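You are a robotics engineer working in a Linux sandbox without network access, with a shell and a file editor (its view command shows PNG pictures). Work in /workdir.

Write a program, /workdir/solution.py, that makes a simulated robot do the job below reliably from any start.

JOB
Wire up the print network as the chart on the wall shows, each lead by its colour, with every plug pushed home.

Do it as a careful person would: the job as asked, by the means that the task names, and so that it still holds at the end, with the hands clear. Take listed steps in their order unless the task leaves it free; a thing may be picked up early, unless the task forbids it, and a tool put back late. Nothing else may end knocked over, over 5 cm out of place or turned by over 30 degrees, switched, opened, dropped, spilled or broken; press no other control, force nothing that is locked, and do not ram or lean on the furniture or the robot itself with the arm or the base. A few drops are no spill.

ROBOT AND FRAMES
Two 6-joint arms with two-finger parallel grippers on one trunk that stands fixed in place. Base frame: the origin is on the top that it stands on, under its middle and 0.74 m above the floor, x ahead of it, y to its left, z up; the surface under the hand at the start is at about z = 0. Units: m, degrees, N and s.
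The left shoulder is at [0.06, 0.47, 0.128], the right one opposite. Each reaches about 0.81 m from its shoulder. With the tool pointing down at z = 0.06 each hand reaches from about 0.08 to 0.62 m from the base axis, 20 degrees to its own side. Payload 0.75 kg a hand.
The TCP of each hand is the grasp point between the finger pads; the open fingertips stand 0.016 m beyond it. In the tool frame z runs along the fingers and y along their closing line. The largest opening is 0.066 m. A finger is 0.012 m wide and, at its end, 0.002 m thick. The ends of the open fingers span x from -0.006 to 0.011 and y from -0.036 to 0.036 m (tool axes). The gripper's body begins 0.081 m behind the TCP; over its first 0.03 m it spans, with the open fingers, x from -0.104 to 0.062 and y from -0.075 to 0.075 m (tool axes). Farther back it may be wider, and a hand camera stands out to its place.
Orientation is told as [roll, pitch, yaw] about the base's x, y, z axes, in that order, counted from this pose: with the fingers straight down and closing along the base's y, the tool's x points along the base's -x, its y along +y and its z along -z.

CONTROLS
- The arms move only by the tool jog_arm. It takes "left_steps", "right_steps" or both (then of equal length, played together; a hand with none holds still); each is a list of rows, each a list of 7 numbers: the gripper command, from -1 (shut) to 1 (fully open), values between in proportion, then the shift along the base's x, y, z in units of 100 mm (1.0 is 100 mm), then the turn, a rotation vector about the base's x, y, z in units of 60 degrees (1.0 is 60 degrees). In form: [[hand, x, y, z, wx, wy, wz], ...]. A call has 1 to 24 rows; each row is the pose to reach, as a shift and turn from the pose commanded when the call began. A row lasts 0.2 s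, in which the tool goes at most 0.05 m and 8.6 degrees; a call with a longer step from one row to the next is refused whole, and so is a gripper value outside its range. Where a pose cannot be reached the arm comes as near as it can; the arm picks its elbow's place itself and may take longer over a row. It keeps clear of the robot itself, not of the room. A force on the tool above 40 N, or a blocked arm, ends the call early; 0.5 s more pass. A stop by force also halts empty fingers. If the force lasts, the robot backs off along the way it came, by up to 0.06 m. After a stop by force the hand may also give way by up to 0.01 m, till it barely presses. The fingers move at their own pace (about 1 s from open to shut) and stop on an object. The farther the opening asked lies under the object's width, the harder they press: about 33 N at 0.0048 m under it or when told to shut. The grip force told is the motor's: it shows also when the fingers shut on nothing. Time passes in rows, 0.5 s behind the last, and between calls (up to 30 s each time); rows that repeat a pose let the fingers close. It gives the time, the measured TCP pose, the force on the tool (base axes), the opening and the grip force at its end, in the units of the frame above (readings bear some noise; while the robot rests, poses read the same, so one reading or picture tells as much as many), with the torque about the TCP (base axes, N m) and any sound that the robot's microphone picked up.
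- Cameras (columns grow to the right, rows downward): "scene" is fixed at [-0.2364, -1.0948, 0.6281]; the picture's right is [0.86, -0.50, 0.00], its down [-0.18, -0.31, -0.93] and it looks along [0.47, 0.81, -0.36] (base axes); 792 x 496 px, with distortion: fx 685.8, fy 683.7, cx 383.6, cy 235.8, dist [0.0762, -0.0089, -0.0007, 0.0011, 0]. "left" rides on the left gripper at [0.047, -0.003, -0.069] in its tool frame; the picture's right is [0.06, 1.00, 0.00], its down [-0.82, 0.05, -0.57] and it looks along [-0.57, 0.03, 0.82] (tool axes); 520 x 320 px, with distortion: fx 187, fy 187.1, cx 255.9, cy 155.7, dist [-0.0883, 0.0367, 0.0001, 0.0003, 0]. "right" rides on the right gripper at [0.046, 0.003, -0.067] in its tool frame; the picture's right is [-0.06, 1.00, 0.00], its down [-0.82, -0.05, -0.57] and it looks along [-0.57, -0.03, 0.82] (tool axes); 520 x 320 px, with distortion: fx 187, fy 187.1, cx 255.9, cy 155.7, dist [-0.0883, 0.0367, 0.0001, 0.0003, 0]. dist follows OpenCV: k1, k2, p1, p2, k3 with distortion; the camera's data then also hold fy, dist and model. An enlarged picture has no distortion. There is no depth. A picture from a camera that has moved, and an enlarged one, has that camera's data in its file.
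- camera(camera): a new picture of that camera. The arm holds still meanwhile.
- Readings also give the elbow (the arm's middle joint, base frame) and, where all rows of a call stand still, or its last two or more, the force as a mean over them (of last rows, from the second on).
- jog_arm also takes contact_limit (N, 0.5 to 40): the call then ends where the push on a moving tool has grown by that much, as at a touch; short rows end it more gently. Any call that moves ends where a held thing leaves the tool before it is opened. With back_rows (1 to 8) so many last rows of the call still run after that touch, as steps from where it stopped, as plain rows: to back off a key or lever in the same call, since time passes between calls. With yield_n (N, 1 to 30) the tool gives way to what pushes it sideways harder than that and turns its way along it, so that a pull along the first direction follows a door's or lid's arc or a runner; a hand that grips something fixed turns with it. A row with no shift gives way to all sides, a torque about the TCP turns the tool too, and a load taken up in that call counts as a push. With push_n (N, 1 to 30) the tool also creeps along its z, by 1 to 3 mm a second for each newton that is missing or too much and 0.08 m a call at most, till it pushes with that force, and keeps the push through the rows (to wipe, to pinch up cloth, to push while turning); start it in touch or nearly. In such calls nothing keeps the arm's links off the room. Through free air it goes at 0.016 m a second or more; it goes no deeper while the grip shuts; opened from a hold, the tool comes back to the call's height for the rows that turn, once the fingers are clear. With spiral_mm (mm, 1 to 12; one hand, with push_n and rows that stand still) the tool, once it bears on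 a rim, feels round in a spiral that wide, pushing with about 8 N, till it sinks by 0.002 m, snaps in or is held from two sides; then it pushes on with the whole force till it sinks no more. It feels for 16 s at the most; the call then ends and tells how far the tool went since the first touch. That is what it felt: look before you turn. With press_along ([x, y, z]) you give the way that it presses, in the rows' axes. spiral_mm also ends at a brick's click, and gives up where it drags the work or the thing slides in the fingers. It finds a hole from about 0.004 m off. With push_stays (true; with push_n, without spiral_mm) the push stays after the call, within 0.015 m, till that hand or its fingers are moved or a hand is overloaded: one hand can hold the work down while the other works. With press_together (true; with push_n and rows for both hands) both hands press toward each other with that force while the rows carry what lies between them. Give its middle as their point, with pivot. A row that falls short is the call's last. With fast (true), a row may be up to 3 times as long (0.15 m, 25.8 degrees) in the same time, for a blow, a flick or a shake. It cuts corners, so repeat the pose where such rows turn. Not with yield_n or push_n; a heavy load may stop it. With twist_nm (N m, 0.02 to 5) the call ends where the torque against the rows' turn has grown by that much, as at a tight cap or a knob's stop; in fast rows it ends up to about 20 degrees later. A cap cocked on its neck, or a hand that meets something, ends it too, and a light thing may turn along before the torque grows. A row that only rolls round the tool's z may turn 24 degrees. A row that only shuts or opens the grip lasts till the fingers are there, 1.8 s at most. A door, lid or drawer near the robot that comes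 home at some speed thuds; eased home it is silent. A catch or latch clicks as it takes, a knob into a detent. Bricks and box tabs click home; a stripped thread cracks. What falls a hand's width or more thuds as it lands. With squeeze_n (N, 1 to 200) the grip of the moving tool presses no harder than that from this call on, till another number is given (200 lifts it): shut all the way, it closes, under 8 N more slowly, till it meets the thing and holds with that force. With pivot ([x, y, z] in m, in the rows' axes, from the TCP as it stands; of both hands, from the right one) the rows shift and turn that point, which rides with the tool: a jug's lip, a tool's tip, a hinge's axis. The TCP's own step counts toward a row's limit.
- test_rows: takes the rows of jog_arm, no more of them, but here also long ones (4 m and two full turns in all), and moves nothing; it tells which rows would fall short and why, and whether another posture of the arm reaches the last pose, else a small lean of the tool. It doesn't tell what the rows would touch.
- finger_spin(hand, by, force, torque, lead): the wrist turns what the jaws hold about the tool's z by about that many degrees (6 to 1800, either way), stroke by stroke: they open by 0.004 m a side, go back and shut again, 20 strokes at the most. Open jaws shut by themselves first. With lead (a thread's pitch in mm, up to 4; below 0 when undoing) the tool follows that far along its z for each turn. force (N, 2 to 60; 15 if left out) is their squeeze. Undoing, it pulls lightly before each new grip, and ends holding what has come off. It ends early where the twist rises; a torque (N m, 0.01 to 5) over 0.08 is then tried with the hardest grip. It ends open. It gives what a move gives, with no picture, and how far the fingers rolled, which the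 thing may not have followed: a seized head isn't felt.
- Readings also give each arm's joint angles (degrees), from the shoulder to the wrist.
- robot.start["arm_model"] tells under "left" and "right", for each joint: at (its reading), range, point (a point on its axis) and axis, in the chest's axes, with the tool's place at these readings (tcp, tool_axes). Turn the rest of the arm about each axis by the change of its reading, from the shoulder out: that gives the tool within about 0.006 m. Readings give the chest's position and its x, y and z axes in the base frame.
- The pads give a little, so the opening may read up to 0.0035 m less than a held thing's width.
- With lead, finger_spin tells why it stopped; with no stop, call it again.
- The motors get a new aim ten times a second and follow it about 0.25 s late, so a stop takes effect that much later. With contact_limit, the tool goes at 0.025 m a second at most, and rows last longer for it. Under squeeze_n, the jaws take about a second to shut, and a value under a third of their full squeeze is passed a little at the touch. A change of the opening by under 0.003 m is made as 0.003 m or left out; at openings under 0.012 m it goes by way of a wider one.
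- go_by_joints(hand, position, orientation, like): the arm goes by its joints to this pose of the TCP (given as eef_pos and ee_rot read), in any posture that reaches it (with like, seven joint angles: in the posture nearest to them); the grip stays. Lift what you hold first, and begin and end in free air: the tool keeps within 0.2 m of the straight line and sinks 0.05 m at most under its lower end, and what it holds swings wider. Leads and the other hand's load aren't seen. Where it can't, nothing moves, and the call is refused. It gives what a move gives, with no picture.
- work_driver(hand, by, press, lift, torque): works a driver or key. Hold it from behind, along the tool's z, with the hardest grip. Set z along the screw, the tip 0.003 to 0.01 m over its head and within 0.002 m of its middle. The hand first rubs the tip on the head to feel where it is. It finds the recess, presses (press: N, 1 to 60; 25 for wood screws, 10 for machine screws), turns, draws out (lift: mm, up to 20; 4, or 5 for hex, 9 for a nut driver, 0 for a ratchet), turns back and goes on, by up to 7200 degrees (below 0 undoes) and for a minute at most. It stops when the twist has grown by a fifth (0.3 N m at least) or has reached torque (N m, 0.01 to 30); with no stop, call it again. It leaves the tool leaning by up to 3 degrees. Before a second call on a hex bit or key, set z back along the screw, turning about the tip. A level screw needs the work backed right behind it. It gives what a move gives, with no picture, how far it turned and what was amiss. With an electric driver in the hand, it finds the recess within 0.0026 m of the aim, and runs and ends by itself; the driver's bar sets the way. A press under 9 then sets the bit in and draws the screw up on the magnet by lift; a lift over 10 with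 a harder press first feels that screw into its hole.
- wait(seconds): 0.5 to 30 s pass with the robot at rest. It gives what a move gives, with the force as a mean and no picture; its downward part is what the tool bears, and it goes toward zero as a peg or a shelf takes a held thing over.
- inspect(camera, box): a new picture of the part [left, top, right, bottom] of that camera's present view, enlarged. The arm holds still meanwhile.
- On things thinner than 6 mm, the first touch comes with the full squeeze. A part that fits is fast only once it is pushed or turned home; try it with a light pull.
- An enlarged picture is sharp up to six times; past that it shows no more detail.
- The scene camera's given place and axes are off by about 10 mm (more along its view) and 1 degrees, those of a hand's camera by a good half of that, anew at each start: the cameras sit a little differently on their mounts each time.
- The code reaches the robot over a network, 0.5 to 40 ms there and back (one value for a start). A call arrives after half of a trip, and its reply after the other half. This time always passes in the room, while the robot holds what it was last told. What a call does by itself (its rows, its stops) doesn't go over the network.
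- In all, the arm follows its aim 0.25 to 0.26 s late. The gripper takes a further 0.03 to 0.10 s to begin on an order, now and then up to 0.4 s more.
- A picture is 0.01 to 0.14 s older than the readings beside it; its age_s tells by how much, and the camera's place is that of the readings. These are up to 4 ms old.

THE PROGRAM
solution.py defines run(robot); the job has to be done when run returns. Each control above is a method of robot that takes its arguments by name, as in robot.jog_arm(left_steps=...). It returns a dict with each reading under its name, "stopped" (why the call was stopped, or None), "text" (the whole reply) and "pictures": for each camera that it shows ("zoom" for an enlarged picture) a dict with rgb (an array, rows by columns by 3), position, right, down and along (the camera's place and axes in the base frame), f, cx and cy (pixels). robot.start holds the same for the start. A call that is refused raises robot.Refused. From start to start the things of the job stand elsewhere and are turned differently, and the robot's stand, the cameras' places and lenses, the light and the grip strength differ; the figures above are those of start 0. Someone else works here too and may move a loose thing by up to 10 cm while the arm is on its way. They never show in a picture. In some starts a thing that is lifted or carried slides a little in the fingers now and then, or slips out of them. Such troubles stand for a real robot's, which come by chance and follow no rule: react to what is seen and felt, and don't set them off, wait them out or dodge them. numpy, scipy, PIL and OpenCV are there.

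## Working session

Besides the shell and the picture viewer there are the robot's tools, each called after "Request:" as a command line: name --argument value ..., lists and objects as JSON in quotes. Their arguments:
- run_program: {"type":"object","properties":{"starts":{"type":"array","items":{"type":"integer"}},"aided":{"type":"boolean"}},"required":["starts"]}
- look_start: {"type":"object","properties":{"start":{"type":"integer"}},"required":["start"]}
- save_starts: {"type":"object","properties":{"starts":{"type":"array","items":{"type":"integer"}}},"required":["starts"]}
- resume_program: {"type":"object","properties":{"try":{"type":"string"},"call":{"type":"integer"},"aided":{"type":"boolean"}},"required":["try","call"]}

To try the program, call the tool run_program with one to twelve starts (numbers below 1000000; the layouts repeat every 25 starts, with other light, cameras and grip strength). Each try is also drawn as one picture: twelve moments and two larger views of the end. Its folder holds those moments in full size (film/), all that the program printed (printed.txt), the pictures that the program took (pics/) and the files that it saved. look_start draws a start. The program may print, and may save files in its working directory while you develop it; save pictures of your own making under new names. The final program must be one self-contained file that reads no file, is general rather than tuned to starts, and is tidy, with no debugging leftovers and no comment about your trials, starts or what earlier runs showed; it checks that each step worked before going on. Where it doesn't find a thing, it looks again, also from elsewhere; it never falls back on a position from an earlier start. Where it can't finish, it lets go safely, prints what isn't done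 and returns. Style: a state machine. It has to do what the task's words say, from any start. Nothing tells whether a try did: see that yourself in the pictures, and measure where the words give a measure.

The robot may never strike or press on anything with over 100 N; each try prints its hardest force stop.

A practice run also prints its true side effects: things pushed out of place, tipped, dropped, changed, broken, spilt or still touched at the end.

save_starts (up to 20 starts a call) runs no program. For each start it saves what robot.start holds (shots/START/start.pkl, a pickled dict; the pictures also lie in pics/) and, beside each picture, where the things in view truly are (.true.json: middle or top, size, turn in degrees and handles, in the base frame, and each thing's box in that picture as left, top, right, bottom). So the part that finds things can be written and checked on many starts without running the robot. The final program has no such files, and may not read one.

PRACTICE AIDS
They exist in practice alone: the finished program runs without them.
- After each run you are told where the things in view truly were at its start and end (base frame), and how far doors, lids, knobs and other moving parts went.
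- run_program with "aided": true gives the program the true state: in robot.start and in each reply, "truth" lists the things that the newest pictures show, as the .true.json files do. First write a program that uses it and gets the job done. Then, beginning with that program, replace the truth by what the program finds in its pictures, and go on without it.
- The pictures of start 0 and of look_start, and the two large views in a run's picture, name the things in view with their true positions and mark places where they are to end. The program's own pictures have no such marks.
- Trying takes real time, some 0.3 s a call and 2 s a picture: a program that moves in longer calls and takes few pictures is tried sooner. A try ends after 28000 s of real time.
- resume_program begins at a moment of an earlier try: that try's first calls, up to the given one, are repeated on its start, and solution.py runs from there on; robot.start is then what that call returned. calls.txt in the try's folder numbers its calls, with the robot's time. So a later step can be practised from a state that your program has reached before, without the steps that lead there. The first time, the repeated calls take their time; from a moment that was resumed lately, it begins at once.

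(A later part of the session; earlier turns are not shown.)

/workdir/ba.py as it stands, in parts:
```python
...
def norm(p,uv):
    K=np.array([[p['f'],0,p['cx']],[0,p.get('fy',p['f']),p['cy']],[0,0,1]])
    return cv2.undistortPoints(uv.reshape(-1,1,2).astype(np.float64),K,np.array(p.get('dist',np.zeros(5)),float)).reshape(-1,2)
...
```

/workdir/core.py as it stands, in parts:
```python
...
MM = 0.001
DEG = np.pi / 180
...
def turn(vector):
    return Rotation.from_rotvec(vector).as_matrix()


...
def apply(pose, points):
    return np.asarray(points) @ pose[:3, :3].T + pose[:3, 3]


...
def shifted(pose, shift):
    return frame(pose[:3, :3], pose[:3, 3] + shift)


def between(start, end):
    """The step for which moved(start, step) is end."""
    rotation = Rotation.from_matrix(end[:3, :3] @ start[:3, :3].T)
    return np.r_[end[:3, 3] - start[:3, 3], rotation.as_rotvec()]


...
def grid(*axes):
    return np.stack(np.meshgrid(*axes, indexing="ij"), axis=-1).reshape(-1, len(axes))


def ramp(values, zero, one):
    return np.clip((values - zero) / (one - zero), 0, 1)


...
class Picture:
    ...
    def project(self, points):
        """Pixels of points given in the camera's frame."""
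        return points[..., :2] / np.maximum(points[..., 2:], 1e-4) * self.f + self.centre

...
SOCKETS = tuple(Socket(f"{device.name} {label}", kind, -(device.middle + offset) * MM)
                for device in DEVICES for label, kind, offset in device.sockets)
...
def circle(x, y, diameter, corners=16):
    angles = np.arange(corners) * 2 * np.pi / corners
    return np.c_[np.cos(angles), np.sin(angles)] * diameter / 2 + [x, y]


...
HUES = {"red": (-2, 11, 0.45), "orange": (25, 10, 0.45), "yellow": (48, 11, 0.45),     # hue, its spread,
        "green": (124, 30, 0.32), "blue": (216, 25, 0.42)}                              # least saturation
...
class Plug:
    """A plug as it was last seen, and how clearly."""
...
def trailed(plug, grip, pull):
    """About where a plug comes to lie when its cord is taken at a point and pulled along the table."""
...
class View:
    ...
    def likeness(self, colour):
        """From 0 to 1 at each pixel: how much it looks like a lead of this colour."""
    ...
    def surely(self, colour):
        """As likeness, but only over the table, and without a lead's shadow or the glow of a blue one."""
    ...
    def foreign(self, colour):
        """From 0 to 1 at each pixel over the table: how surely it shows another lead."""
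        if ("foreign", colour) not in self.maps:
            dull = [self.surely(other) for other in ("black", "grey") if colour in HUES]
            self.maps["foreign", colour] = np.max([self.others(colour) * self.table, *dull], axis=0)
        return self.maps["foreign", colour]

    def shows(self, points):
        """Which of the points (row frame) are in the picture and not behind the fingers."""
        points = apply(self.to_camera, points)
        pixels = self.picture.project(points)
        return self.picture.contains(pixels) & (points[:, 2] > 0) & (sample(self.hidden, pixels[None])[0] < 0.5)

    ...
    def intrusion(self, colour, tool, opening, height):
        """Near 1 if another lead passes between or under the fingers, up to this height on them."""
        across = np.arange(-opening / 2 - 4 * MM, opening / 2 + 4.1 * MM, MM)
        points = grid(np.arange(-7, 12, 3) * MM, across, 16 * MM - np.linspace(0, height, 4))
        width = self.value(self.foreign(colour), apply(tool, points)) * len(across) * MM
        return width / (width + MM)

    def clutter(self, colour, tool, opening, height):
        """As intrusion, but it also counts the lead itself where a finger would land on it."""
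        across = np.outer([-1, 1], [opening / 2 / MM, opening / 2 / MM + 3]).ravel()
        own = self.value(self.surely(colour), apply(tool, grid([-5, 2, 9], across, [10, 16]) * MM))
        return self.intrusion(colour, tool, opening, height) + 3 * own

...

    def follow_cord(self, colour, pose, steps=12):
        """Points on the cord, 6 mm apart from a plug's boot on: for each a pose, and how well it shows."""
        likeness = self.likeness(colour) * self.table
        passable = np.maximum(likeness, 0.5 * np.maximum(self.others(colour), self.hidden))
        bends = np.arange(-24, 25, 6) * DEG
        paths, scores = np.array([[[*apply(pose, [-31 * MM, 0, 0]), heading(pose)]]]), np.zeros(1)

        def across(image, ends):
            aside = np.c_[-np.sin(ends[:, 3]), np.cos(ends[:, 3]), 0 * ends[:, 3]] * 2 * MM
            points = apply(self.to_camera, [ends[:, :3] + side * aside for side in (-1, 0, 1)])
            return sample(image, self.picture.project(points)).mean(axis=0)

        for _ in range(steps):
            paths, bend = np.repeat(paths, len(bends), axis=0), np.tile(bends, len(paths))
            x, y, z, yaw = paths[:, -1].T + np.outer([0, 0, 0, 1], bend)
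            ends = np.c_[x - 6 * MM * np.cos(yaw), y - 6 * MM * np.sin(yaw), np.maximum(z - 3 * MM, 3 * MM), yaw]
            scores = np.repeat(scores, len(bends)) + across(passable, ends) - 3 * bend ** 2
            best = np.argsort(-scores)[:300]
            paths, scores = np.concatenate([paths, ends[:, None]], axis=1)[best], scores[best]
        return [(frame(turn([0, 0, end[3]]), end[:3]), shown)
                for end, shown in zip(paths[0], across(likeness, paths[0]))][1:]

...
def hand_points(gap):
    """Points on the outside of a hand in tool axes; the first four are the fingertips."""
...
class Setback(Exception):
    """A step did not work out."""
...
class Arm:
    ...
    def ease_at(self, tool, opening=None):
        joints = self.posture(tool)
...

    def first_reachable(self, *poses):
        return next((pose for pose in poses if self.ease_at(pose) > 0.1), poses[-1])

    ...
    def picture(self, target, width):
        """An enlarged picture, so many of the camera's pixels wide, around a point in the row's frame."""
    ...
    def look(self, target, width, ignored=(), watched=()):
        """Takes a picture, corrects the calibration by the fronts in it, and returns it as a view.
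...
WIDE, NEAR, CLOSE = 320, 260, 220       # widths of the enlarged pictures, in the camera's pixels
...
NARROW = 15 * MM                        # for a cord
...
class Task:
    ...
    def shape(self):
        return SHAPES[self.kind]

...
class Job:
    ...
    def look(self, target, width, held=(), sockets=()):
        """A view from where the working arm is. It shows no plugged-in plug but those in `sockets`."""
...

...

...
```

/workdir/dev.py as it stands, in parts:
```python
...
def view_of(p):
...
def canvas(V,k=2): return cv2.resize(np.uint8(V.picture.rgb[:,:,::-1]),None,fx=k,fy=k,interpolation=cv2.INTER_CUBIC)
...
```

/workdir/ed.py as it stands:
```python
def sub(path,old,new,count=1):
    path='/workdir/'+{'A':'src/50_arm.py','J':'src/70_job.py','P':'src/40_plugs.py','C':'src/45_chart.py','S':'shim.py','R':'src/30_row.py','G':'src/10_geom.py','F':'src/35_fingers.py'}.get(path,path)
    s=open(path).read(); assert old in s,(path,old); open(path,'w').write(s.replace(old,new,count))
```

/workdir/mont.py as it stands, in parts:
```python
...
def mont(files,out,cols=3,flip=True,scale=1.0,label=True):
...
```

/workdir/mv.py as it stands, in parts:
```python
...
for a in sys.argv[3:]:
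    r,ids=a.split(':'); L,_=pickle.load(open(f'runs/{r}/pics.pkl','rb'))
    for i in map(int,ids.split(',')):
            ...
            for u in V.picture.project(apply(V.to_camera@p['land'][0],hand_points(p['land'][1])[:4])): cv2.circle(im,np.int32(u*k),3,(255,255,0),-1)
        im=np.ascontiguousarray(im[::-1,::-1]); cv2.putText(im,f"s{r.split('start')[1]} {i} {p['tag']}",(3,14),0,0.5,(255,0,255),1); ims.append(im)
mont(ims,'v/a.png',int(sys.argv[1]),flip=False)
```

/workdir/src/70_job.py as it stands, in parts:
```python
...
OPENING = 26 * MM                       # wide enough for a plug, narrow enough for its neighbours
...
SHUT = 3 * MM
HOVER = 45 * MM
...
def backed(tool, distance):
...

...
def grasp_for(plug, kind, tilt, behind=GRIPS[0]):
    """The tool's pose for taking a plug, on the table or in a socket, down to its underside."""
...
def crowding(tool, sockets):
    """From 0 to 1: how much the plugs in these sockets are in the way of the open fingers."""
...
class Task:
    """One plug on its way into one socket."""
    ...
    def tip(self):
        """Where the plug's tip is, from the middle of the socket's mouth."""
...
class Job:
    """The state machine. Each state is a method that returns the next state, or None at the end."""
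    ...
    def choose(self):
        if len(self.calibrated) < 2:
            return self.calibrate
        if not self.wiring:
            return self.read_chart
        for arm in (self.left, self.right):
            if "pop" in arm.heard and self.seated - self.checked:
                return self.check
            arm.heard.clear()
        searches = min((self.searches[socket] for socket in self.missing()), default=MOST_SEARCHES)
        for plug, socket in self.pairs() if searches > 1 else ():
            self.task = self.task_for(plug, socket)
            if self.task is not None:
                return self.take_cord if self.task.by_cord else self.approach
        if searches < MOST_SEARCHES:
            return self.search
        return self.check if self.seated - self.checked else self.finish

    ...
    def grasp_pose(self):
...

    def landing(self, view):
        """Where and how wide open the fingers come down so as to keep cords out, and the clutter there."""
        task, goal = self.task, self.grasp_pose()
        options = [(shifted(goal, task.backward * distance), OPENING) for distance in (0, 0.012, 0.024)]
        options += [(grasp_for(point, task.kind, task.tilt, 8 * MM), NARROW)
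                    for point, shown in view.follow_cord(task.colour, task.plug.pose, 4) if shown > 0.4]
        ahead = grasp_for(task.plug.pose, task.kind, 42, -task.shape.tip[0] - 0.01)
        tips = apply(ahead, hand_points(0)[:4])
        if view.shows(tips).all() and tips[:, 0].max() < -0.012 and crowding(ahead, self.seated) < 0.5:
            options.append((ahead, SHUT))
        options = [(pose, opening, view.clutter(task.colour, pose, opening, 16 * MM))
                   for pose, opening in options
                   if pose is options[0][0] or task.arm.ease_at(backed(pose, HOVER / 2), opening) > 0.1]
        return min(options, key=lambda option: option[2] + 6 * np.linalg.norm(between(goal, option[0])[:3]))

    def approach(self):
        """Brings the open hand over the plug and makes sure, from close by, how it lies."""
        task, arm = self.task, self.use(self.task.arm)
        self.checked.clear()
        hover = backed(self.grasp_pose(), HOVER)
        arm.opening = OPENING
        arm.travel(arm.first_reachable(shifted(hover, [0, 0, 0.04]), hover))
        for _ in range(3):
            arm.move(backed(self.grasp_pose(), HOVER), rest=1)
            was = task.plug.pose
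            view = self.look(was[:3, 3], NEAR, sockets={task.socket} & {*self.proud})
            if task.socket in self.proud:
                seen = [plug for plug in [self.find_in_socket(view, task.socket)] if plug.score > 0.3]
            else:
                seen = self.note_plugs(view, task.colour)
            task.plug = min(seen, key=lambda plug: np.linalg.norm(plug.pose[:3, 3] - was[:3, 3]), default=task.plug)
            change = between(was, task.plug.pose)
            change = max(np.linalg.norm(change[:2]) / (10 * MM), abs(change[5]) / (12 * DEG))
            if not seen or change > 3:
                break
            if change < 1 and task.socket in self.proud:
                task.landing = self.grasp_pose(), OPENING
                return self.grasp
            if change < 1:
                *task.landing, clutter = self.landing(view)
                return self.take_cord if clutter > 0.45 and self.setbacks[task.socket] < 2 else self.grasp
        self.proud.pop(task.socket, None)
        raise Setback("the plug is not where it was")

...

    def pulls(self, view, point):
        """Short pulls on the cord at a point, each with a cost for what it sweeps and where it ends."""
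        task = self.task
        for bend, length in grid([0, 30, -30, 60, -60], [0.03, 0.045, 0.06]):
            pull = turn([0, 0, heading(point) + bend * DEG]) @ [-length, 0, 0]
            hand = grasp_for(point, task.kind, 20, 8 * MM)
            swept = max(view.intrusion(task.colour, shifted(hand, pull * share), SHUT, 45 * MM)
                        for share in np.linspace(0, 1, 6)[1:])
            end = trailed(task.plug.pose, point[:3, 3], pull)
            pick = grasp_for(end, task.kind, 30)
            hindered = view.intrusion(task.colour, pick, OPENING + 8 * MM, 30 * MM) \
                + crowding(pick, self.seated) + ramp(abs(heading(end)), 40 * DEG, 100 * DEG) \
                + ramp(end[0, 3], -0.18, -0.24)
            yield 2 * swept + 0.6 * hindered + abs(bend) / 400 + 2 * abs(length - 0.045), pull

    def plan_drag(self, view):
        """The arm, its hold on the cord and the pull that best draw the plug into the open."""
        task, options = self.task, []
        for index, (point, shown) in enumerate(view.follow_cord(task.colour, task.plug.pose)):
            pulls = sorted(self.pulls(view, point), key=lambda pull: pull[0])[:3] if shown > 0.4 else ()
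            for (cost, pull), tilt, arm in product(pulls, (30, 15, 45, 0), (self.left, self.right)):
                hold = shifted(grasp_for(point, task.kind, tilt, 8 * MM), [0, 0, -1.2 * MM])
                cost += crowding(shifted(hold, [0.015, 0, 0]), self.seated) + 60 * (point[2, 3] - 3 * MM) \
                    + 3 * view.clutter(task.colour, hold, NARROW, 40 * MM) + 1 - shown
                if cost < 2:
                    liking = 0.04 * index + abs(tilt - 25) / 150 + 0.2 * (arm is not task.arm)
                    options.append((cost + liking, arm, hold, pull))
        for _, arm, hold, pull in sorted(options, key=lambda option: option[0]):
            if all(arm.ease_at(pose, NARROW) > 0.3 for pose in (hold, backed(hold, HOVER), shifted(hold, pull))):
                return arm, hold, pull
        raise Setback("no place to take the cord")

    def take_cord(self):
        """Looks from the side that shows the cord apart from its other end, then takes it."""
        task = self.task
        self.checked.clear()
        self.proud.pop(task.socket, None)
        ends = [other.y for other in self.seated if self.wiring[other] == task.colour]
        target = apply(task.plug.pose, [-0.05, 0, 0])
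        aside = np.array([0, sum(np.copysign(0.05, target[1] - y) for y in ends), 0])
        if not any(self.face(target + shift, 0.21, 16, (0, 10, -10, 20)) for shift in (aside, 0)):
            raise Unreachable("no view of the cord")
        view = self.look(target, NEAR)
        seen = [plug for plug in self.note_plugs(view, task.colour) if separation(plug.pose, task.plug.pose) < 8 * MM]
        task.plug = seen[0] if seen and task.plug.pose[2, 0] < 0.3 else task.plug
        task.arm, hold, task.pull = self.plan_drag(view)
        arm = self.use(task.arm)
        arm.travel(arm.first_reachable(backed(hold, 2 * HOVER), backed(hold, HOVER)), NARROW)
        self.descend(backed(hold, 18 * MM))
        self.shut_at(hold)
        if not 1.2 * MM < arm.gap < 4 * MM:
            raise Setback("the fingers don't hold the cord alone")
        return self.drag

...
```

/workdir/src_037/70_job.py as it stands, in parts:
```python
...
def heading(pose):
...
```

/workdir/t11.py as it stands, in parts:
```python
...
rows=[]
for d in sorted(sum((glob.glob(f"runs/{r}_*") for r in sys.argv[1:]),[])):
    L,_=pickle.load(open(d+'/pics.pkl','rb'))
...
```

Request:
resume_program --try "041_start29" --call 155

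```text
start 29: the program ran to its end; ended at 332 s after 61 calls; force stops 0; side effects: net green lead a is still touched; picture: runs/045_start29/film.png
truly, at the start (base frame, m): black usb lead middle [0.318, 0.29, 0.004]; black usb plug middle [0.435, 0.317, 0.006], turned -91.0 degrees; black usb plug middle [0.43, 0.263, 0.006], turned -90.0 degrees; blue network lead middle [0.21, 0.258, 0.003]; blue network plug middle [0.321, 0.224, 0.008], turned -126.0 degrees; blue network plug middle [0.305, 0.182, 0.007], turned -115.0 degrees; yellow network lead middle [0.31, 0.083, 0.003]; yellow network plug middle [0.423, 0.125, 0.007], turned -83.0 degrees; yellow network plug middle [0.429, 0.071, 0.007], turned -83.0 degrees; green network lead middle [0.304, -0.042, 0.003]; green network plug middle [0.415, 0.004, 0.007], turned -81.0 degrees; green network plug middle [0.424, -0.049, 0.007], turned -81.0 degrees; grey usb lead middle [0.212, -0.111, 0.003]; grey usb plug middle [0.326, -0.081, 0.006], turned -89.0 degrees; grey usb plug middle [0.327, -0.135, 0.006], turned -89.0 degrees; red power lead middle [0.27, -0.277, 0.003]
truly, at the end (base frame, m): black usb lead middle [0.326, 0.368, 0.017]; black usb plug middle [0.449, 0.384, 0.046], turned -90.0 degrees; black usb plug middle [0.427, 0.328, 0.008], turned -96.0 degrees; blue network lead middle [0.217, 0.301, 0.003]; blue network plug middle [0.334, 0.326, 0.007], turned -113.0 degrees; blue network plug middle [0.305, 0.184, 0.007], turned -129.0 degrees; yellow network lead middle [0.31, 0.083, 0.003]; yellow network plug middle [0.423, 0.125, 0.007], turned -83.0 degrees; yellow network plug middle [0.429, 0.071, 0.007], turned -83.0 degrees; green network lead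 middle [0.305, -0.042, 0.003]; green network plug middle [0.415, 0.004, 0.007], turned -81.0 degrees; green network plug middle [0.424, -0.049, 0.007], turned -81.0 degrees; grey usb lead middle [0.212, -0.111, 0.003]; grey usb plug middle [0.326, -0.081, 0.006], turned -89.0 degrees; grey usb plug middle [0.327, -0.135, 0.006], turned -89.0 degrees; red power lead middle [0.317, -0.178, 0.015]
grasp (COMPUTER LAN): no straight way
```

```bash
cd /workdir && python3 sm.py 045 v | cut -c1-220; python3 mv.py 3 0.75 045_start29:0,1,2,3,4,5,6,7,8
```

```text
### 045_start29 ['END 331.9 216 seated 3 checked 0']
#155 blue COMPUTER LAN left 25 (-101,253,7;-14) 0.93
#158 blue COMPUTER LAN left 25 INDIRECT-CORD (-101,253,8;-14) 1.00 RU0/26/0.81 << heard: pop>>
  SEARCH #176
#179 blue COMPUTER LAN left 15 (-134,278,7;-24) 0.93 RU-39/3/0.00 !!grasp: no straight way
#186 orange POWER DC B right 25 (-97,-468,7;28) 0.96 h(3.2,-11.2,-0.5|0.96) at(-1.3,0.2,2.4) E:snap(7.9,0.3,1.1) push0->(7.9,0.3,1.1)
#210 green GATEWAY LAN 2 right 30 (-53,-44,7;9) 1.00
  check 5 COMPUTER USB:-18°/2.2/0.04 DISK USB:-0°/0.3/0.46 COMPUTER USB:5°/8.0/0.07
```

View /workdir/v/a.png

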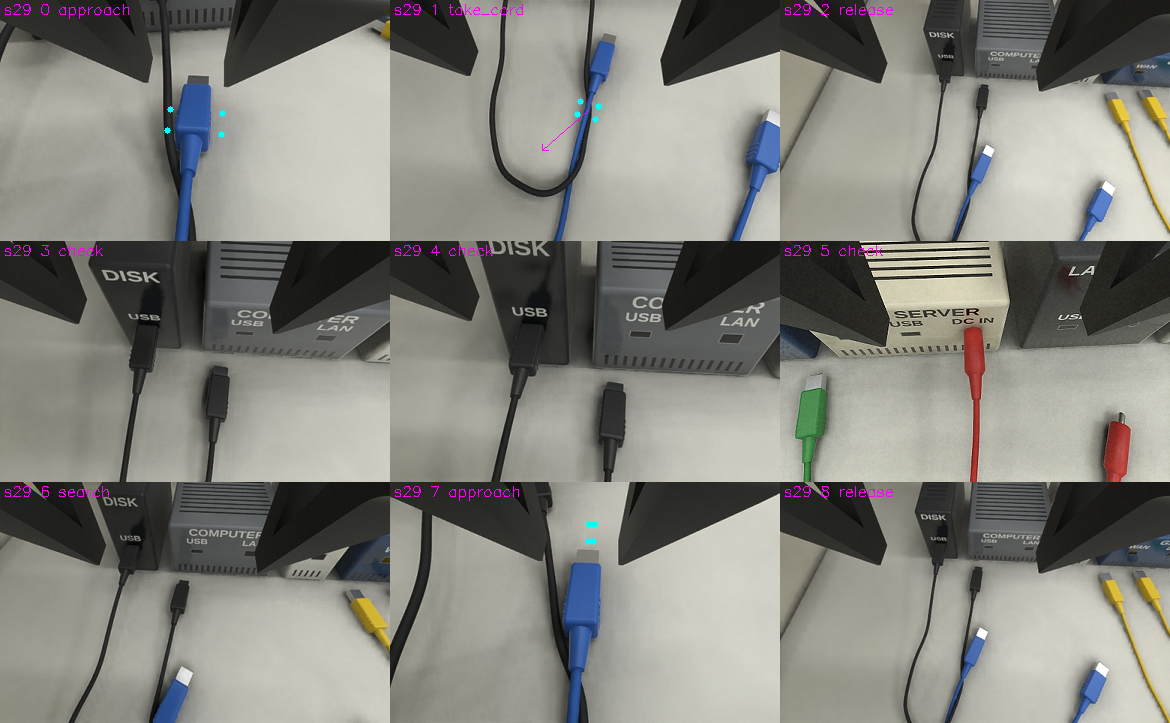

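```bash
cd /workdir && cat > fm.py <<'E'
# fm.py cols scale run:i,j : picture and its foreign map
from dev import *
from mont import mont
ims=[]; k=float(sys.argv[2])
for a in sys.argv[3:]:
    r,ids=a.split(':'); L,_=pickle.load(open(f'runs/{r}/pics.pkl','rb'))
    for i in map(int,ids.split(',')):
        p=L[i]; V=view_of(p); im=canvas(V,k); c=p['task']['colour']
        m=np.uint8(255*np.dstack([V.surely(c),V.likeness('black')*V.table*.5,V.foreign(c)])); m=cv2.resize(m,im.shape[1::-1])
        for x in (im,m):
            x=np.ascontiguousarray(x[::-1,::-1]); cv2.putText(x,f"s{r.split('start')[1]} {i} {p['tag']}",(3,14),0,0.5,(255,0,255),1); ims.append(x)
mont(ims,'v/a.png',int(sys.argv[1]),flip=False)
E
python3 fm.py 2 1.1 045_start29:1 041_start37:89; python3 - <<'E'
from dev import *
L,_=pickle.load(open('runs/045_start29/pics.pkl','rb')); p=L[1]; V=view_of(p)
print(V.intrusion('blue',p['grip'],NARROW,0.04),V.clutter('blue',p['grip'],NARROW,0.04))
lv=V.relative.mean(axis=2); print(np.round(lv[60:200:20,370:390].min(axis=1),2), np.round(lv[120,240:270],2))
E
```

```text
0.4463265 0.4463265
[0.81 0.65 0.2  0.22 0.23 0.23 0.24] [0.99 0.99 0.99 0.98 0.98 0.97 0.96 0.95 0.94 0.93 0.92 0.91 0.89 0.87 0.86 0.84 0.81 0.79 0.66 0.41 0.25 0.24 0.25 0.22 0.18 0.16 0.18 0.28 0.4  0.49]
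```

View /workdir/v/a.png

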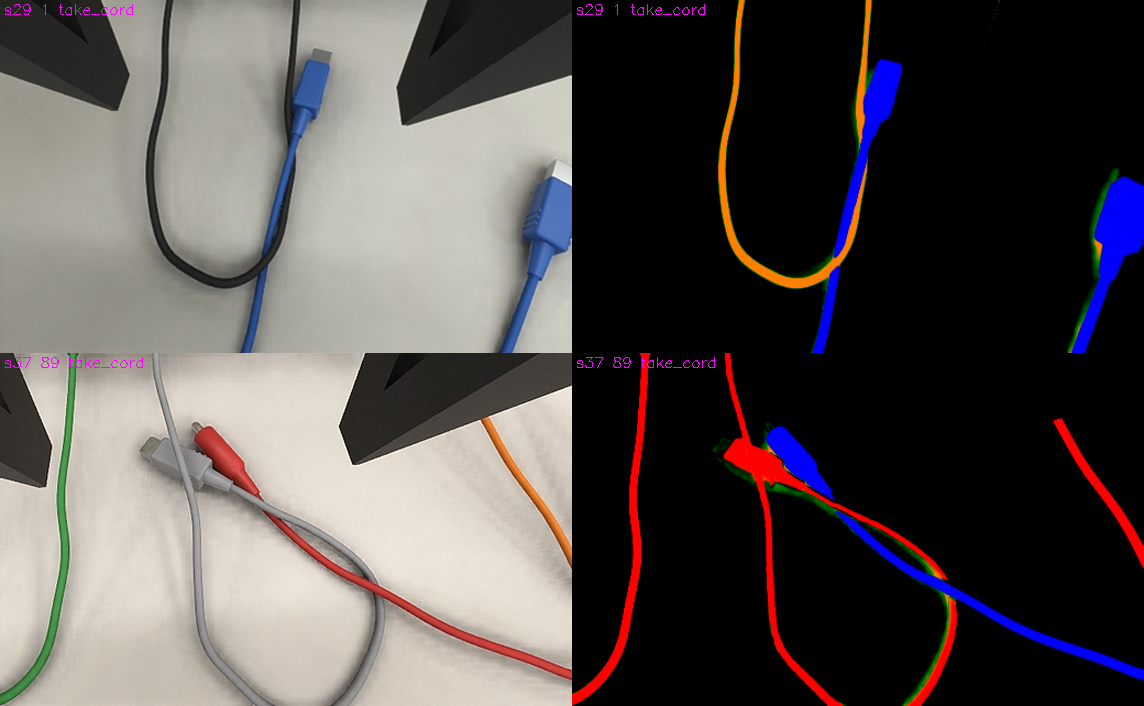

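```bash
cd /workdir && python3 - <<'E'
from ed import sub
J=open('src/70_job.py').read()
a=J.index('    def landing(self, view):'); b=J.index('    def approach(self):')
J=J[:a]+'''    def landing(self, view):
        """Where and how wide open the fingers come down so as to keep cords out, and the clutter there."""
        task, goal = self.task, self.grasp_pose()
        others = [(shifted(goal, task.backward * distance), OPENING) for distance in (0.012, 0.024)]
        others += [(grasp_for(point, task.kind, task.tilt, 8 * MM), NARROW)
                   for point, shown in view.follow_cord(task.colour, task.plug.pose, 4) if shown > 0.4]
        for tilt in (task.tilt, 42):
            ahead = grasp_for(task.plug.pose, task.kind, tilt, -task.shape.tip[0] - 0.01)
            tips = apply(ahead, hand_points(0)[:4])
            if view.shows(tips).all() and tips[:, 0].max() < -0.012 and crowding(ahead, self.seated) < 0.5:
                others.append((ahead, SHUT))
        others = [(pose, opening) for pose, opening in others if task.arm.reaches(pose, backed(pose, HOVER / 2))]
        options = [(pose, opening, view.clutter(task.colour, pose, opening, 16 * MM))
                   for pose, opening in [(goal, OPENING), *others]]
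        return min(options, key=lambda option: option[2] + 6 * np.linalg.norm(between(goal, option[0])[:3]))

'''+J[b:]
a=J.index('    def pulls(self, view, point):'); b=J.index('    def take_cord(self):')
J=J[:a]+'''    def pulls(self, view, point):
        """The short pulls on the cord at a point that sweep no other lead along, each with a cost."""
        task = self.task
        hand = grasp_for(point, task.kind, 20, 8 * MM)
        for bend, length in grid([0, 30, -30, 60, -60], [0.03, 0.045, 0.06]):
            pull = turn([0, 0, heading(point) + bend * DEG]) @ [-length, 0, 0]
            swept = max(view.intrusion(task.colour, shifted(hand, pull * share), SHUT, 45 * MM)
                        for share in np.linspace(0, 1, 6)[1:])
            if swept < 0.5:
                end = trailed(task.plug.pose, point[:3, 3], pull)
                pick = grasp_for(end, task.kind, 30)
                hindered = view.intrusion(task.colour, pick, OPENING + 8 * MM, 30 * MM) \\
                    + crowding(pick, self.seated) + ramp(abs(heading(end)), 40 * DEG, 100 * DEG) \\
                    + ramp(end[0, 3], -0.18, -0.24)
                yield swept + 0.6 * hindered + abs(bend) / 400 + 2 * abs(length - 0.045), pull

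    def plan_drag(self, view):
        """The arm, its hold on the cord and the pull that best draw the plug into the open."""
        task, options = self.task, []
        for index, (point, shown) in enumerate(view.follow_cord(task.colour, task.plug.pose, 17)):
            pulls = sorted(self.pulls(view, point), key=lambda pull: pull[0])[:3] if shown > 0.4 else ()
            for tilt in (30, 15, 45, 0) if pulls else ():
                hold = shifted(grasp_for(point, task.kind, tilt, 8 * MM), [0, 0, -1.2 * MM])
                clutter = view.clutter(task.colour, hold, NARROW, 40 * MM)
                cost = 2 * clutter + crowding(shifted(hold, [0.015, 0, 0]), self.seated) - shown \\
                    + 60 * point[2, 3] + 0.04 * index + abs(tilt - 25) / 150
                options += [(cost + more + 0.2 * (arm is not task.arm), arm, hold, pull)
                            for (more, pull), arm in product(pulls, (self.left, self.right)) if clutter < 0.25]
        for _, arm, hold, pull in sorted(options, key=lambda option: option[0]):
            if arm.reaches(hold, backed(hold, HOVER), shifted(hold, pull)):
                return arm, hold, pull
        raise Setback("no place to take the cord")

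'''+J[b:]
open('src/70_job.py','w').write(J)
sub('A','''    def first_reachable(self, *poses):
''','''    def reaches(self, *poses):
        return all(self.ease_at(pose) > 0.2 for pose in poses)

    def first_reachable(self, *poses):
''')
sub('P','def follow_cord(self, colour, pose, steps=12):','def follow_cord(self, colour, pose, steps):')
E
python3 build.py; cat > t12.py <<'E'
from dev import *
from mont import mont
import glob
class FA:
    def reaches(s,*p): return True
ims=[]; k=0.56
for d in sorted(sum((glob.glob(f"runs/{r}_*") for r in sys.argv[1:]),[])):
    L,_=pickle.load(open(d+'/pics.pkl','rb'))
    for i,p in enumerate(L):
        if p['tag']!='take_cord' or d.endswith('041_start29') and i>150: continue
        t=p['task']; V=view_of(p); j=Job.__new__(Job); j.left=j.right=FA(); j.seated={SOCKETS[s] for s in p['seated']}
        T=min([f[2] for f in p['fits'] if f[0]==t['colour']]+[shifted(t['plug'],[0,0,.005])],key=lambda T:np.linalg.norm(T[:3,3]-t['plug'][:3,3]))
        j.task=Task(t['colour'],SOCKETS[t['socket']],Plug(T,1),j.left,30); im=canvas(V,k); t0=time.time()
        px=lambda x:np.int32(k*V.picture.project(apply(V.to_camera,x)))
        for c,s in V.follow_cord(t['colour'],T,17): cv2.circle(im,px(c[:3,3]),1,(255,255,255),-1)
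        try:
            _,G,pull=j.plan_drag(V)
            for u in px(apply(G,hand_points(NARROW)[:4])): cv2.circle(im,u,2,(255,255,0),-1)
            cv2.arrowedLine(im,*(px(apply(G,[0.002,0,0.016])+d*pull) for d in (0,1)),(255,0,255),1)
        except Setback: pass
        im=np.ascontiguousarray(im[::-1,::-1]); cv2.putText(im,f"s{d.split('start')[1]} {i} {t['colour']} {time.time()-t0:.1f}s",(3,14),0,0.45,(255,0,255),1); ims.append(im)
print(len(ims)); mont(ims[:30],'v/a.png',5,flip=False)
E
python3 t12.py 045 041
```

```text
32
```

View /workdir/v/a.png

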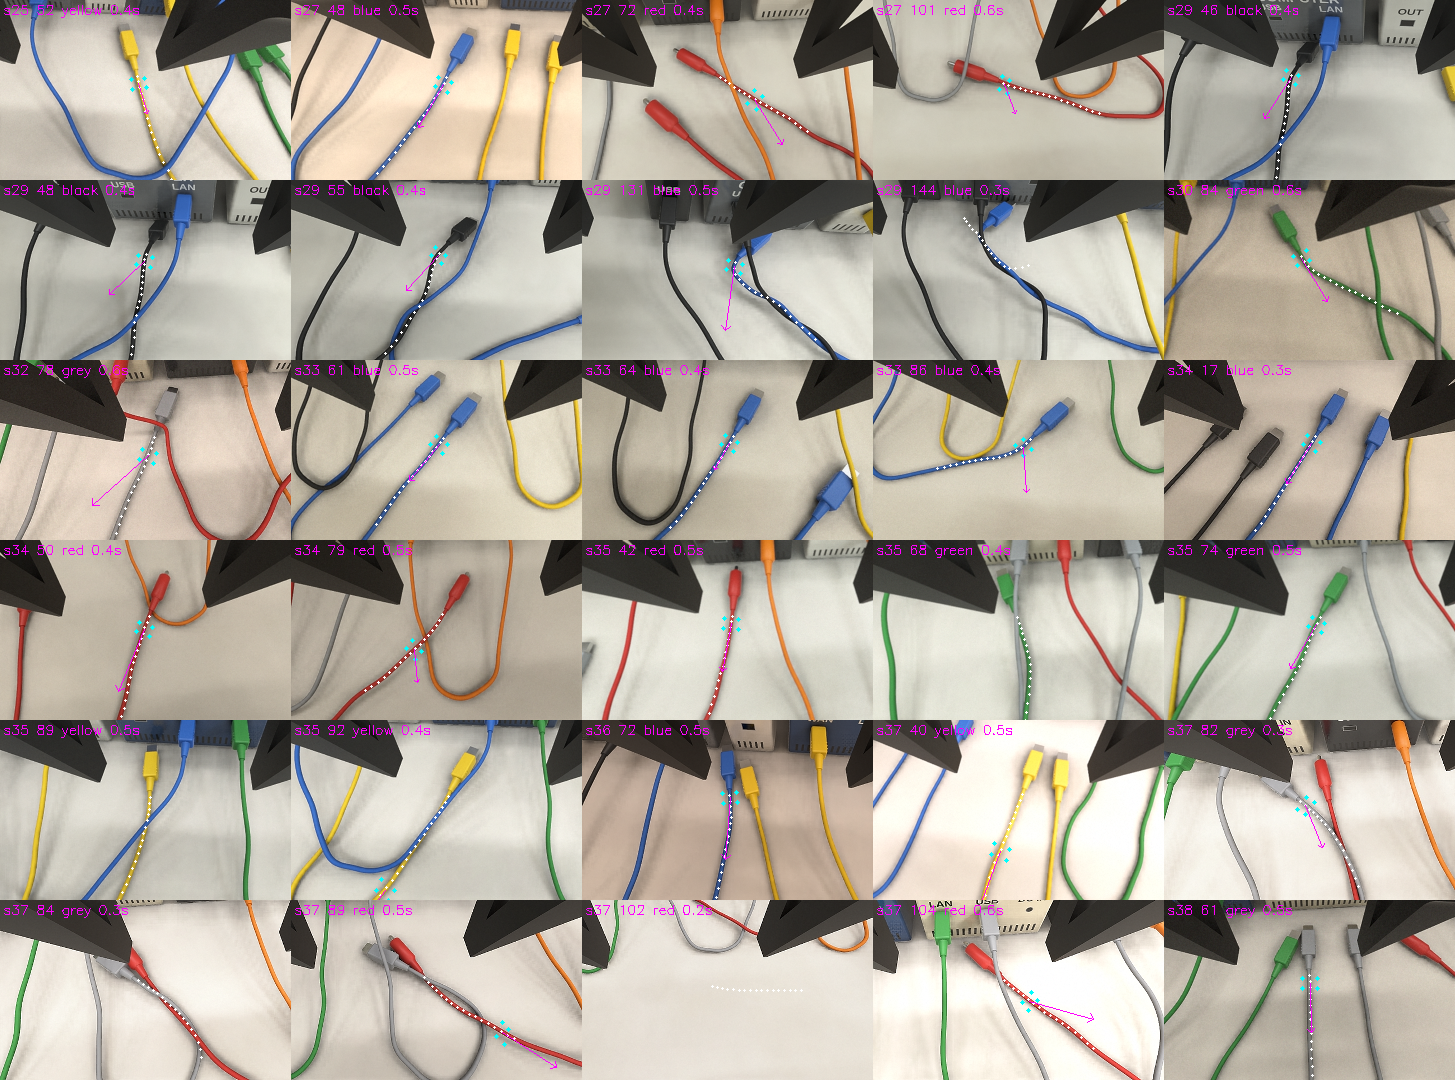

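```bash
cd /workdir && python3 fm.py 4 0.68 041_start35:89,68 041_start27:63 041_start34:79 041_start37:40 041_start32:78
```

```text
(no output)
```

View /workdir/v/a.png

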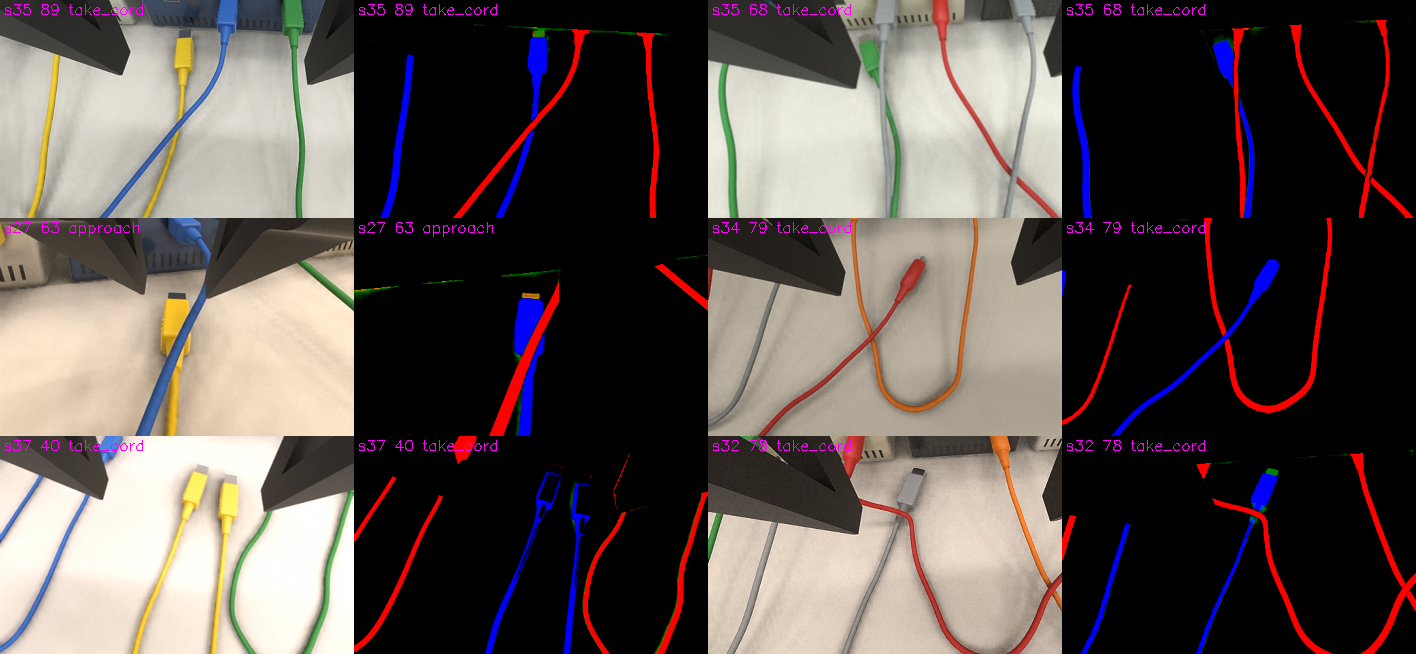

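```bash
cd /workdir && python3 - <<'E'
from dev import *
L,_=pickle.load(open('runs/041_start35/pics.pkl','rb')); p=L[89]; V=view_of(p); t=p['task']
T=min([f[2] for f in p['fits'] if f[0]==t['colour']],key=lambda T:np.linalg.norm(T[:3,3]-t['plug'][:3,3]))
for c,s in V.follow_cord('yellow',T,17):
    h=grasp_for(c,'lan',30,.008); print(c[:3,3]*1e3,'%.0f %.2f'%(heading(c)/DEG,s),'%.2f %.2f'%(V.intrusion('yellow',h,NARROW,.04),V.clutter('yellow',h,NARROW,.04)),V.picture.project(apply(V.to_camera,c[:3,3])))
for r,i in (('041_start37',40),('041_start27',63)):
    L,_=pickle.load(open(f'runs/{r}/pics.pkl','rb')); p=L[i]; V=view_of(p); u=np.int32(V.picture.project(apply(V.to_camera@p['task']['plug'],[0,.003,.006]))); rel=V.relative[u[1],u[0]]
    print(V.picture.rgb[u[1],u[0]],rel,np.arctan2(1.732*(rel[1]-rel[2]),2*rel[0]-rel[1]-rel[2])/DEG)
L,_=pickle.load(open(f'runs/041_start27/pics.pkl','rb'))
for i,p in enumerate(L):
    if p['tag']=='check' and any(f[0]=='yellow' for f in p['fits']):
        V=view_of(p)
        for f in p['fits']:
            if f[0]=='yellow':
                u=np.int32(V.picture.project(apply(V.to_camera@f[2],[0,0,.006]))); rel=V.relative[u[1],u[0]]
                print(i,V.picture.rgb[u[1],u[0]],rel,np.arctan2(1.732*(rel[1]-rel[2]),2*rel[0]-rel[1]-rel[2])/DEG)
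E
```

```text
[-75.46  35.7    3.83] 8 0.85 0.37 0.37 [251.5  182.63]
[-81.41  34.91   3.  ] 8 0.79 0.67 0.67 [251.88 172.39]
[-87.35  34.11   3.  ] 8 0.79 0.77 0.77 [252.55 162.38]
[-93.35  33.94   3.  ] 2 0.80 0.81 0.81 [254.36 152.01]
[-99.35  33.77   3.  ] 2 0.03 0.83 0.83 [256.24 141.28]
[-105.33   34.23    3.  ] -4 0.05 0.82 0.82 [259.32 130.29]
[-111.31   34.68    3.  ] -4 0.66 0.82 0.82 [262.5 118.9]
[-117.3    35.14    3.  ] -4 0.78 0.81 0.81 [265.8  107.09]
[-123.28   35.6     3.  ] -4 0.82 0.77 0.77 [269.23  94.86]
[-129.26   36.06    3.  ] -4 0.82 0.70 0.70 [272.78  82.16]
[-135.16   37.14    3.  ] -10 0.86 0.67 0.67 [277.66  69.26]
[-141.07   38.22    3.  ] -10 0.84 0.57 0.57 [282.74  55.86]
[-146.97   39.3     3.  ] -10 0.83 0.55 0.55 [288.01  41.94]
[-152.87   40.38    3.  ] -10 0.85 0.56 0.56 [293.49  27.47]
[-158.63   42.07    3.  ] -16 0.88 0.66 0.72 [300.41  12.91]
[-164.53   43.15    3.  ] -10 0.97 0.70 0.82 [306.36  -2.75]
[-170.53   42.98    3.  ] 2 0.67 0.68 0.75 [309.85 -19.59]
[255. 244. 101.] [0.96 0.99 0.44] 62.93927
[252. 197.  41.] [1.08 0.94 0.22] 50.995182
75 [255. 208.  43.] [1.21 1.1  0.26] 54.006638
75 [255. 209.  46.] [1.21 1.1  0.28] 53.737434
108 [255. 244.  54.] [1.05 1.11 0.28] 63.75791
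108 [254. 241.  55.] [1.05 1.1  0.28] 63.256493
109 [255. 211.  44.] [1.22 1.12 0.27] 54.538933
109 [255. 211.  46.] [1.22 1.12 0.27] 54.251022
```

```bash
cd /workdir && python3 - <<'E'
from ed import sub
sub('P','''HUES = {"red": (-2, 11, 0.45), "orange": (25, 10, 0.45), "yellow": (48, 11, 0.45),     # hue, its spread,
        "green": (124, 30, 0.32), "blue": (216, 25, 0.42)}                              # least saturation
''','''HUES = {"red": (-2, 9, 6.5, 0.45), "orange": (25, 8, 6, 0.45), "yellow": (53.5, 14.5, 6.5, 0.45),
        "green": (124, 24, 18, 0.32), "blue": (216, 20, 15, 0.42)}      # hue, spread, fringe, saturation
''')
sub('P','hue, width, full = HUES[colour]','hue, width, fringe, full = HUES[colour]')
sub('P','ramp(np.abs(off), 1.4 * width, 0.8 * width)','ramp(np.abs(off), width + fringe, width)')
sub('P','''def trailed(''','''def cord_height(pose):
    """How high a cord may hang at this place, on its way down from a socket."""
    return 0.012 + 0.033 * ramp(pose[0, 3], -0.15, -0.08)


def trailed(''')
sub('J','''            swept = max(view.intrusion(task.colour, shifted(hand, pull * share), SHUT, 45 * MM)
                        for share in np.linspace(0, 1, 6)[1:])
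''','''            path = [shifted(hand, pull * share) for share in np.linspace(0, 1, 6)[1:]]
            swept = max(view.intrusion(task.colour, pose, SHUT, cord_height(pose)) for pose in path)
''')
sub('J','OPENING + 8 * MM, 30 * MM)','OPENING + 8 * MM, cord_height(pick))')
sub('J','NARROW, 40 * MM)','NARROW, cord_height(hold))')
sub('J','target = apply(task.plug.pose, [-0.05, 0, 0])','target = apply(task.plug.pose, [-0.065, 0, 0])')
sub('J','''        view = self.look(target, NEAR)
        seen = [plug for plug in self.note_plugs''','''        view = self.look(target, WIDE)
        seen = [plug for plug in self.note_plugs''')
E
grep -n "HUES" src/45_chart.py src/30_row.py; cat src/45_chart.py; python3 build.py shim.py;  echo '{"resume":["041_start29",155],"calls":235}' > cfg.json
```

```text
src/45_chart.py:16:    return min(HUES, key=lambda name: abs((hue - HUES[name][0] + 180) % 360 - 180))


# ---------------------------------------------------------------------------------------------
# The chart. It draws the devices as they stand, with a square in the lead's colour for each socket.
# ---------------------------------------------------------------------------------------------

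WALL = 0.17         # about how far the wall is behind the fronts


def colour_name(relative):
    """The lead's colour that is nearest to a colour given relative to white."""
    red, green, blue = relative
    if relative.max() < 0.33 or np.ptp(relative) < 0.25 * relative.max():
        return "black" if relative.mean() < 0.36 else "grey"
    hue = np.arctan2(1.732 * (green - blue), 2 * red - green - blue) / DEG
    return min(HUES, key=lambda name: abs((hue - HUES[name][0] + 180) % 360 - 180))


def terminal_colours(picture, camera):
    """The colours of the chart's squares that the picture shows, from left to right."""
    cell = 1.5 * MM
    flat, seen = picture.on_plane(picture.rgb, inverse(camera), [WALL, 0.6, 0.6], [0, -cell, 0], [0, 0, -cell],
                                  (880, 300))
    paper = cv2.morphologyEx(blurred(flat, 1.5), cv2.MORPH_CLOSE, np.ones((31, 31)))
    relative = blurred(flat, 0.7) / (paper + 1)
    inked = cv2.morphologyEx((1 - relative.min(axis=2)) * seen, cv2.MORPH_OPEN, np.ones((9, 9)))
    _, _, boxes, middles = cv2.connectedComponentsWithStats(np.uint8(inked > 0.18))
    squares = middles[(boxes[:, 2:4].max(axis=1) < 26) & (np.ptp(boxes[:, 2:4], axis=1) < 6)]
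    rows = [squares[np.abs(squares[:, 1] - row) < 7] for row in squares[:, 1]]
    return [colour_name(relative[row - 2:row + 3, column - 2:column + 3].mean(axis=(0, 1)))
            for column, row in sorted(np.int32(max(rows, key=len, default=[])).tolist())]


def is_wiring(colours):
    """Whether these colours, one for each socket, join the sockets in pairs of one kind."""
    pairs = Counter(zip(colours, (socket.kind for socket in SOCKETS)))
    return len(colours) == len(SOCKETS) and set(pairs.values()) == {2} and len(set(colours)) == len(pairs)
```

Request:
resume_program --try "041_start29" --call 155

```text
start 29: the program ran to its end; ended at 365 s after 85 calls; force stops 0; side effects: net green lead a is still touched; picture: runs/046_start29/film.png
truly, at the start (base frame, m): black usb lead middle [0.318, 0.29, 0.004]; black usb plug middle [0.435, 0.317, 0.006], turned -91.0 degrees; black usb plug middle [0.43, 0.263, 0.006], turned -90.0 degrees; blue network lead middle [0.21, 0.258, 0.003]; blue network plug middle [0.321, 0.224, 0.008], turned -126.0 degrees; blue network plug middle [0.305, 0.182, 0.007], turned -115.0 degrees; yellow network lead middle [0.31, 0.083, 0.003]; yellow network plug middle [0.423, 0.125, 0.007], turned -83.0 degrees; yellow network plug middle [0.429, 0.071, 0.007], turned -83.0 degrees; green network lead middle [0.304, -0.042, 0.003]; green network plug middle [0.415, 0.004, 0.007], turned -81.0 degrees; green network plug middle [0.424, -0.049, 0.007], turned -81.0 degrees; grey usb lead middle [0.212, -0.111, 0.003]; grey usb plug middle [0.326, -0.081, 0.006], turned -89.0 degrees; grey usb plug middle [0.327, -0.135, 0.006], turned -89.0 degrees; red power lead middle [0.27, -0.277, 0.003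]
truly, at the end (base frame, m): black usb lead middle [0.338, 0.344, 0.023]; black usb plug middle [0.449, 0.384, 0.046], turned -90.0 degrees; black usb plug middle [0.449, 0.311, 0.046], turned -90.0 degrees; blue network lead middle [0.31, 0.275, 0.013]; blue network plug middle [0.451, 0.251, 0.045], turned -90.0 degrees; blue network plug middle [0.315, 0.153, 0.007], turned -153.0 degrees; yellow network lead middle [0.31, 0.083, 0.003]; yellow network plug middle [0.423, 0.125, 0.007], turned -83.0 degrees; yellow network plug middle [0.429, 0.071, 0.007], turned -83.0 degrees; green network lead middle [0.316, -0.027, 0.013]; green network plug middle [0.438, -0.011, 0.044], turned -90.0 degrees; green network plug middle [0.423, -0.049, 0.007], turned -83.0 degrees; grey usb lead middle [0.212, -0.112, 0.003]; grey usb plug middle [0.326, -0.082, 0.006], turned -87.0 degrees; grey usb plug middle [0.327, -0.135, 0.006], turned -89.0 degrees; red power lead middle [0.317, -0.178, 0.015]
```

```bash
cd /workdir && python3 sm.py 046 v | cut -c1-220; python3 mv.py 3 0.75 046_start29:0,1,2,3,4,5,6,7,8
```

```text
### 046_start29 ['END 364.8 240 seated 5 checked 0']
#155 blue COMPUTER LAN left 25 (-101,253,7;-14) 0.93
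#158 blue COMPUTER LAN left 25 INDIRECT-CORD (-101,253,8;-14) 1.00 RU0/26/0.81
#169 blue COMPUTER LAN left 15 (-149,248,7;-29) 0.92 RU-39/3/0.00 h(-0.6,-8.8,2.7|1.00) at(-1.4,1.1,1.2) E:sank(7.7,-0.3,0.5) push2->(12.,0.5,0.9)
#197 orange POWER DC B right 25 (-97,-468,7;28) 0.96 h(4.1,-11.,-0.7|0.90) at(-1.4,-0.5,1.8) E:snap(7.1,-0.1,0.4) push0->(7.1,-0.1,0.4)
#222 green GATEWAY LAN 2 right 30 (-53,-43,7;9) 0.99 h(1.7,-10.9,0.6|0.93)
  check 0 
```

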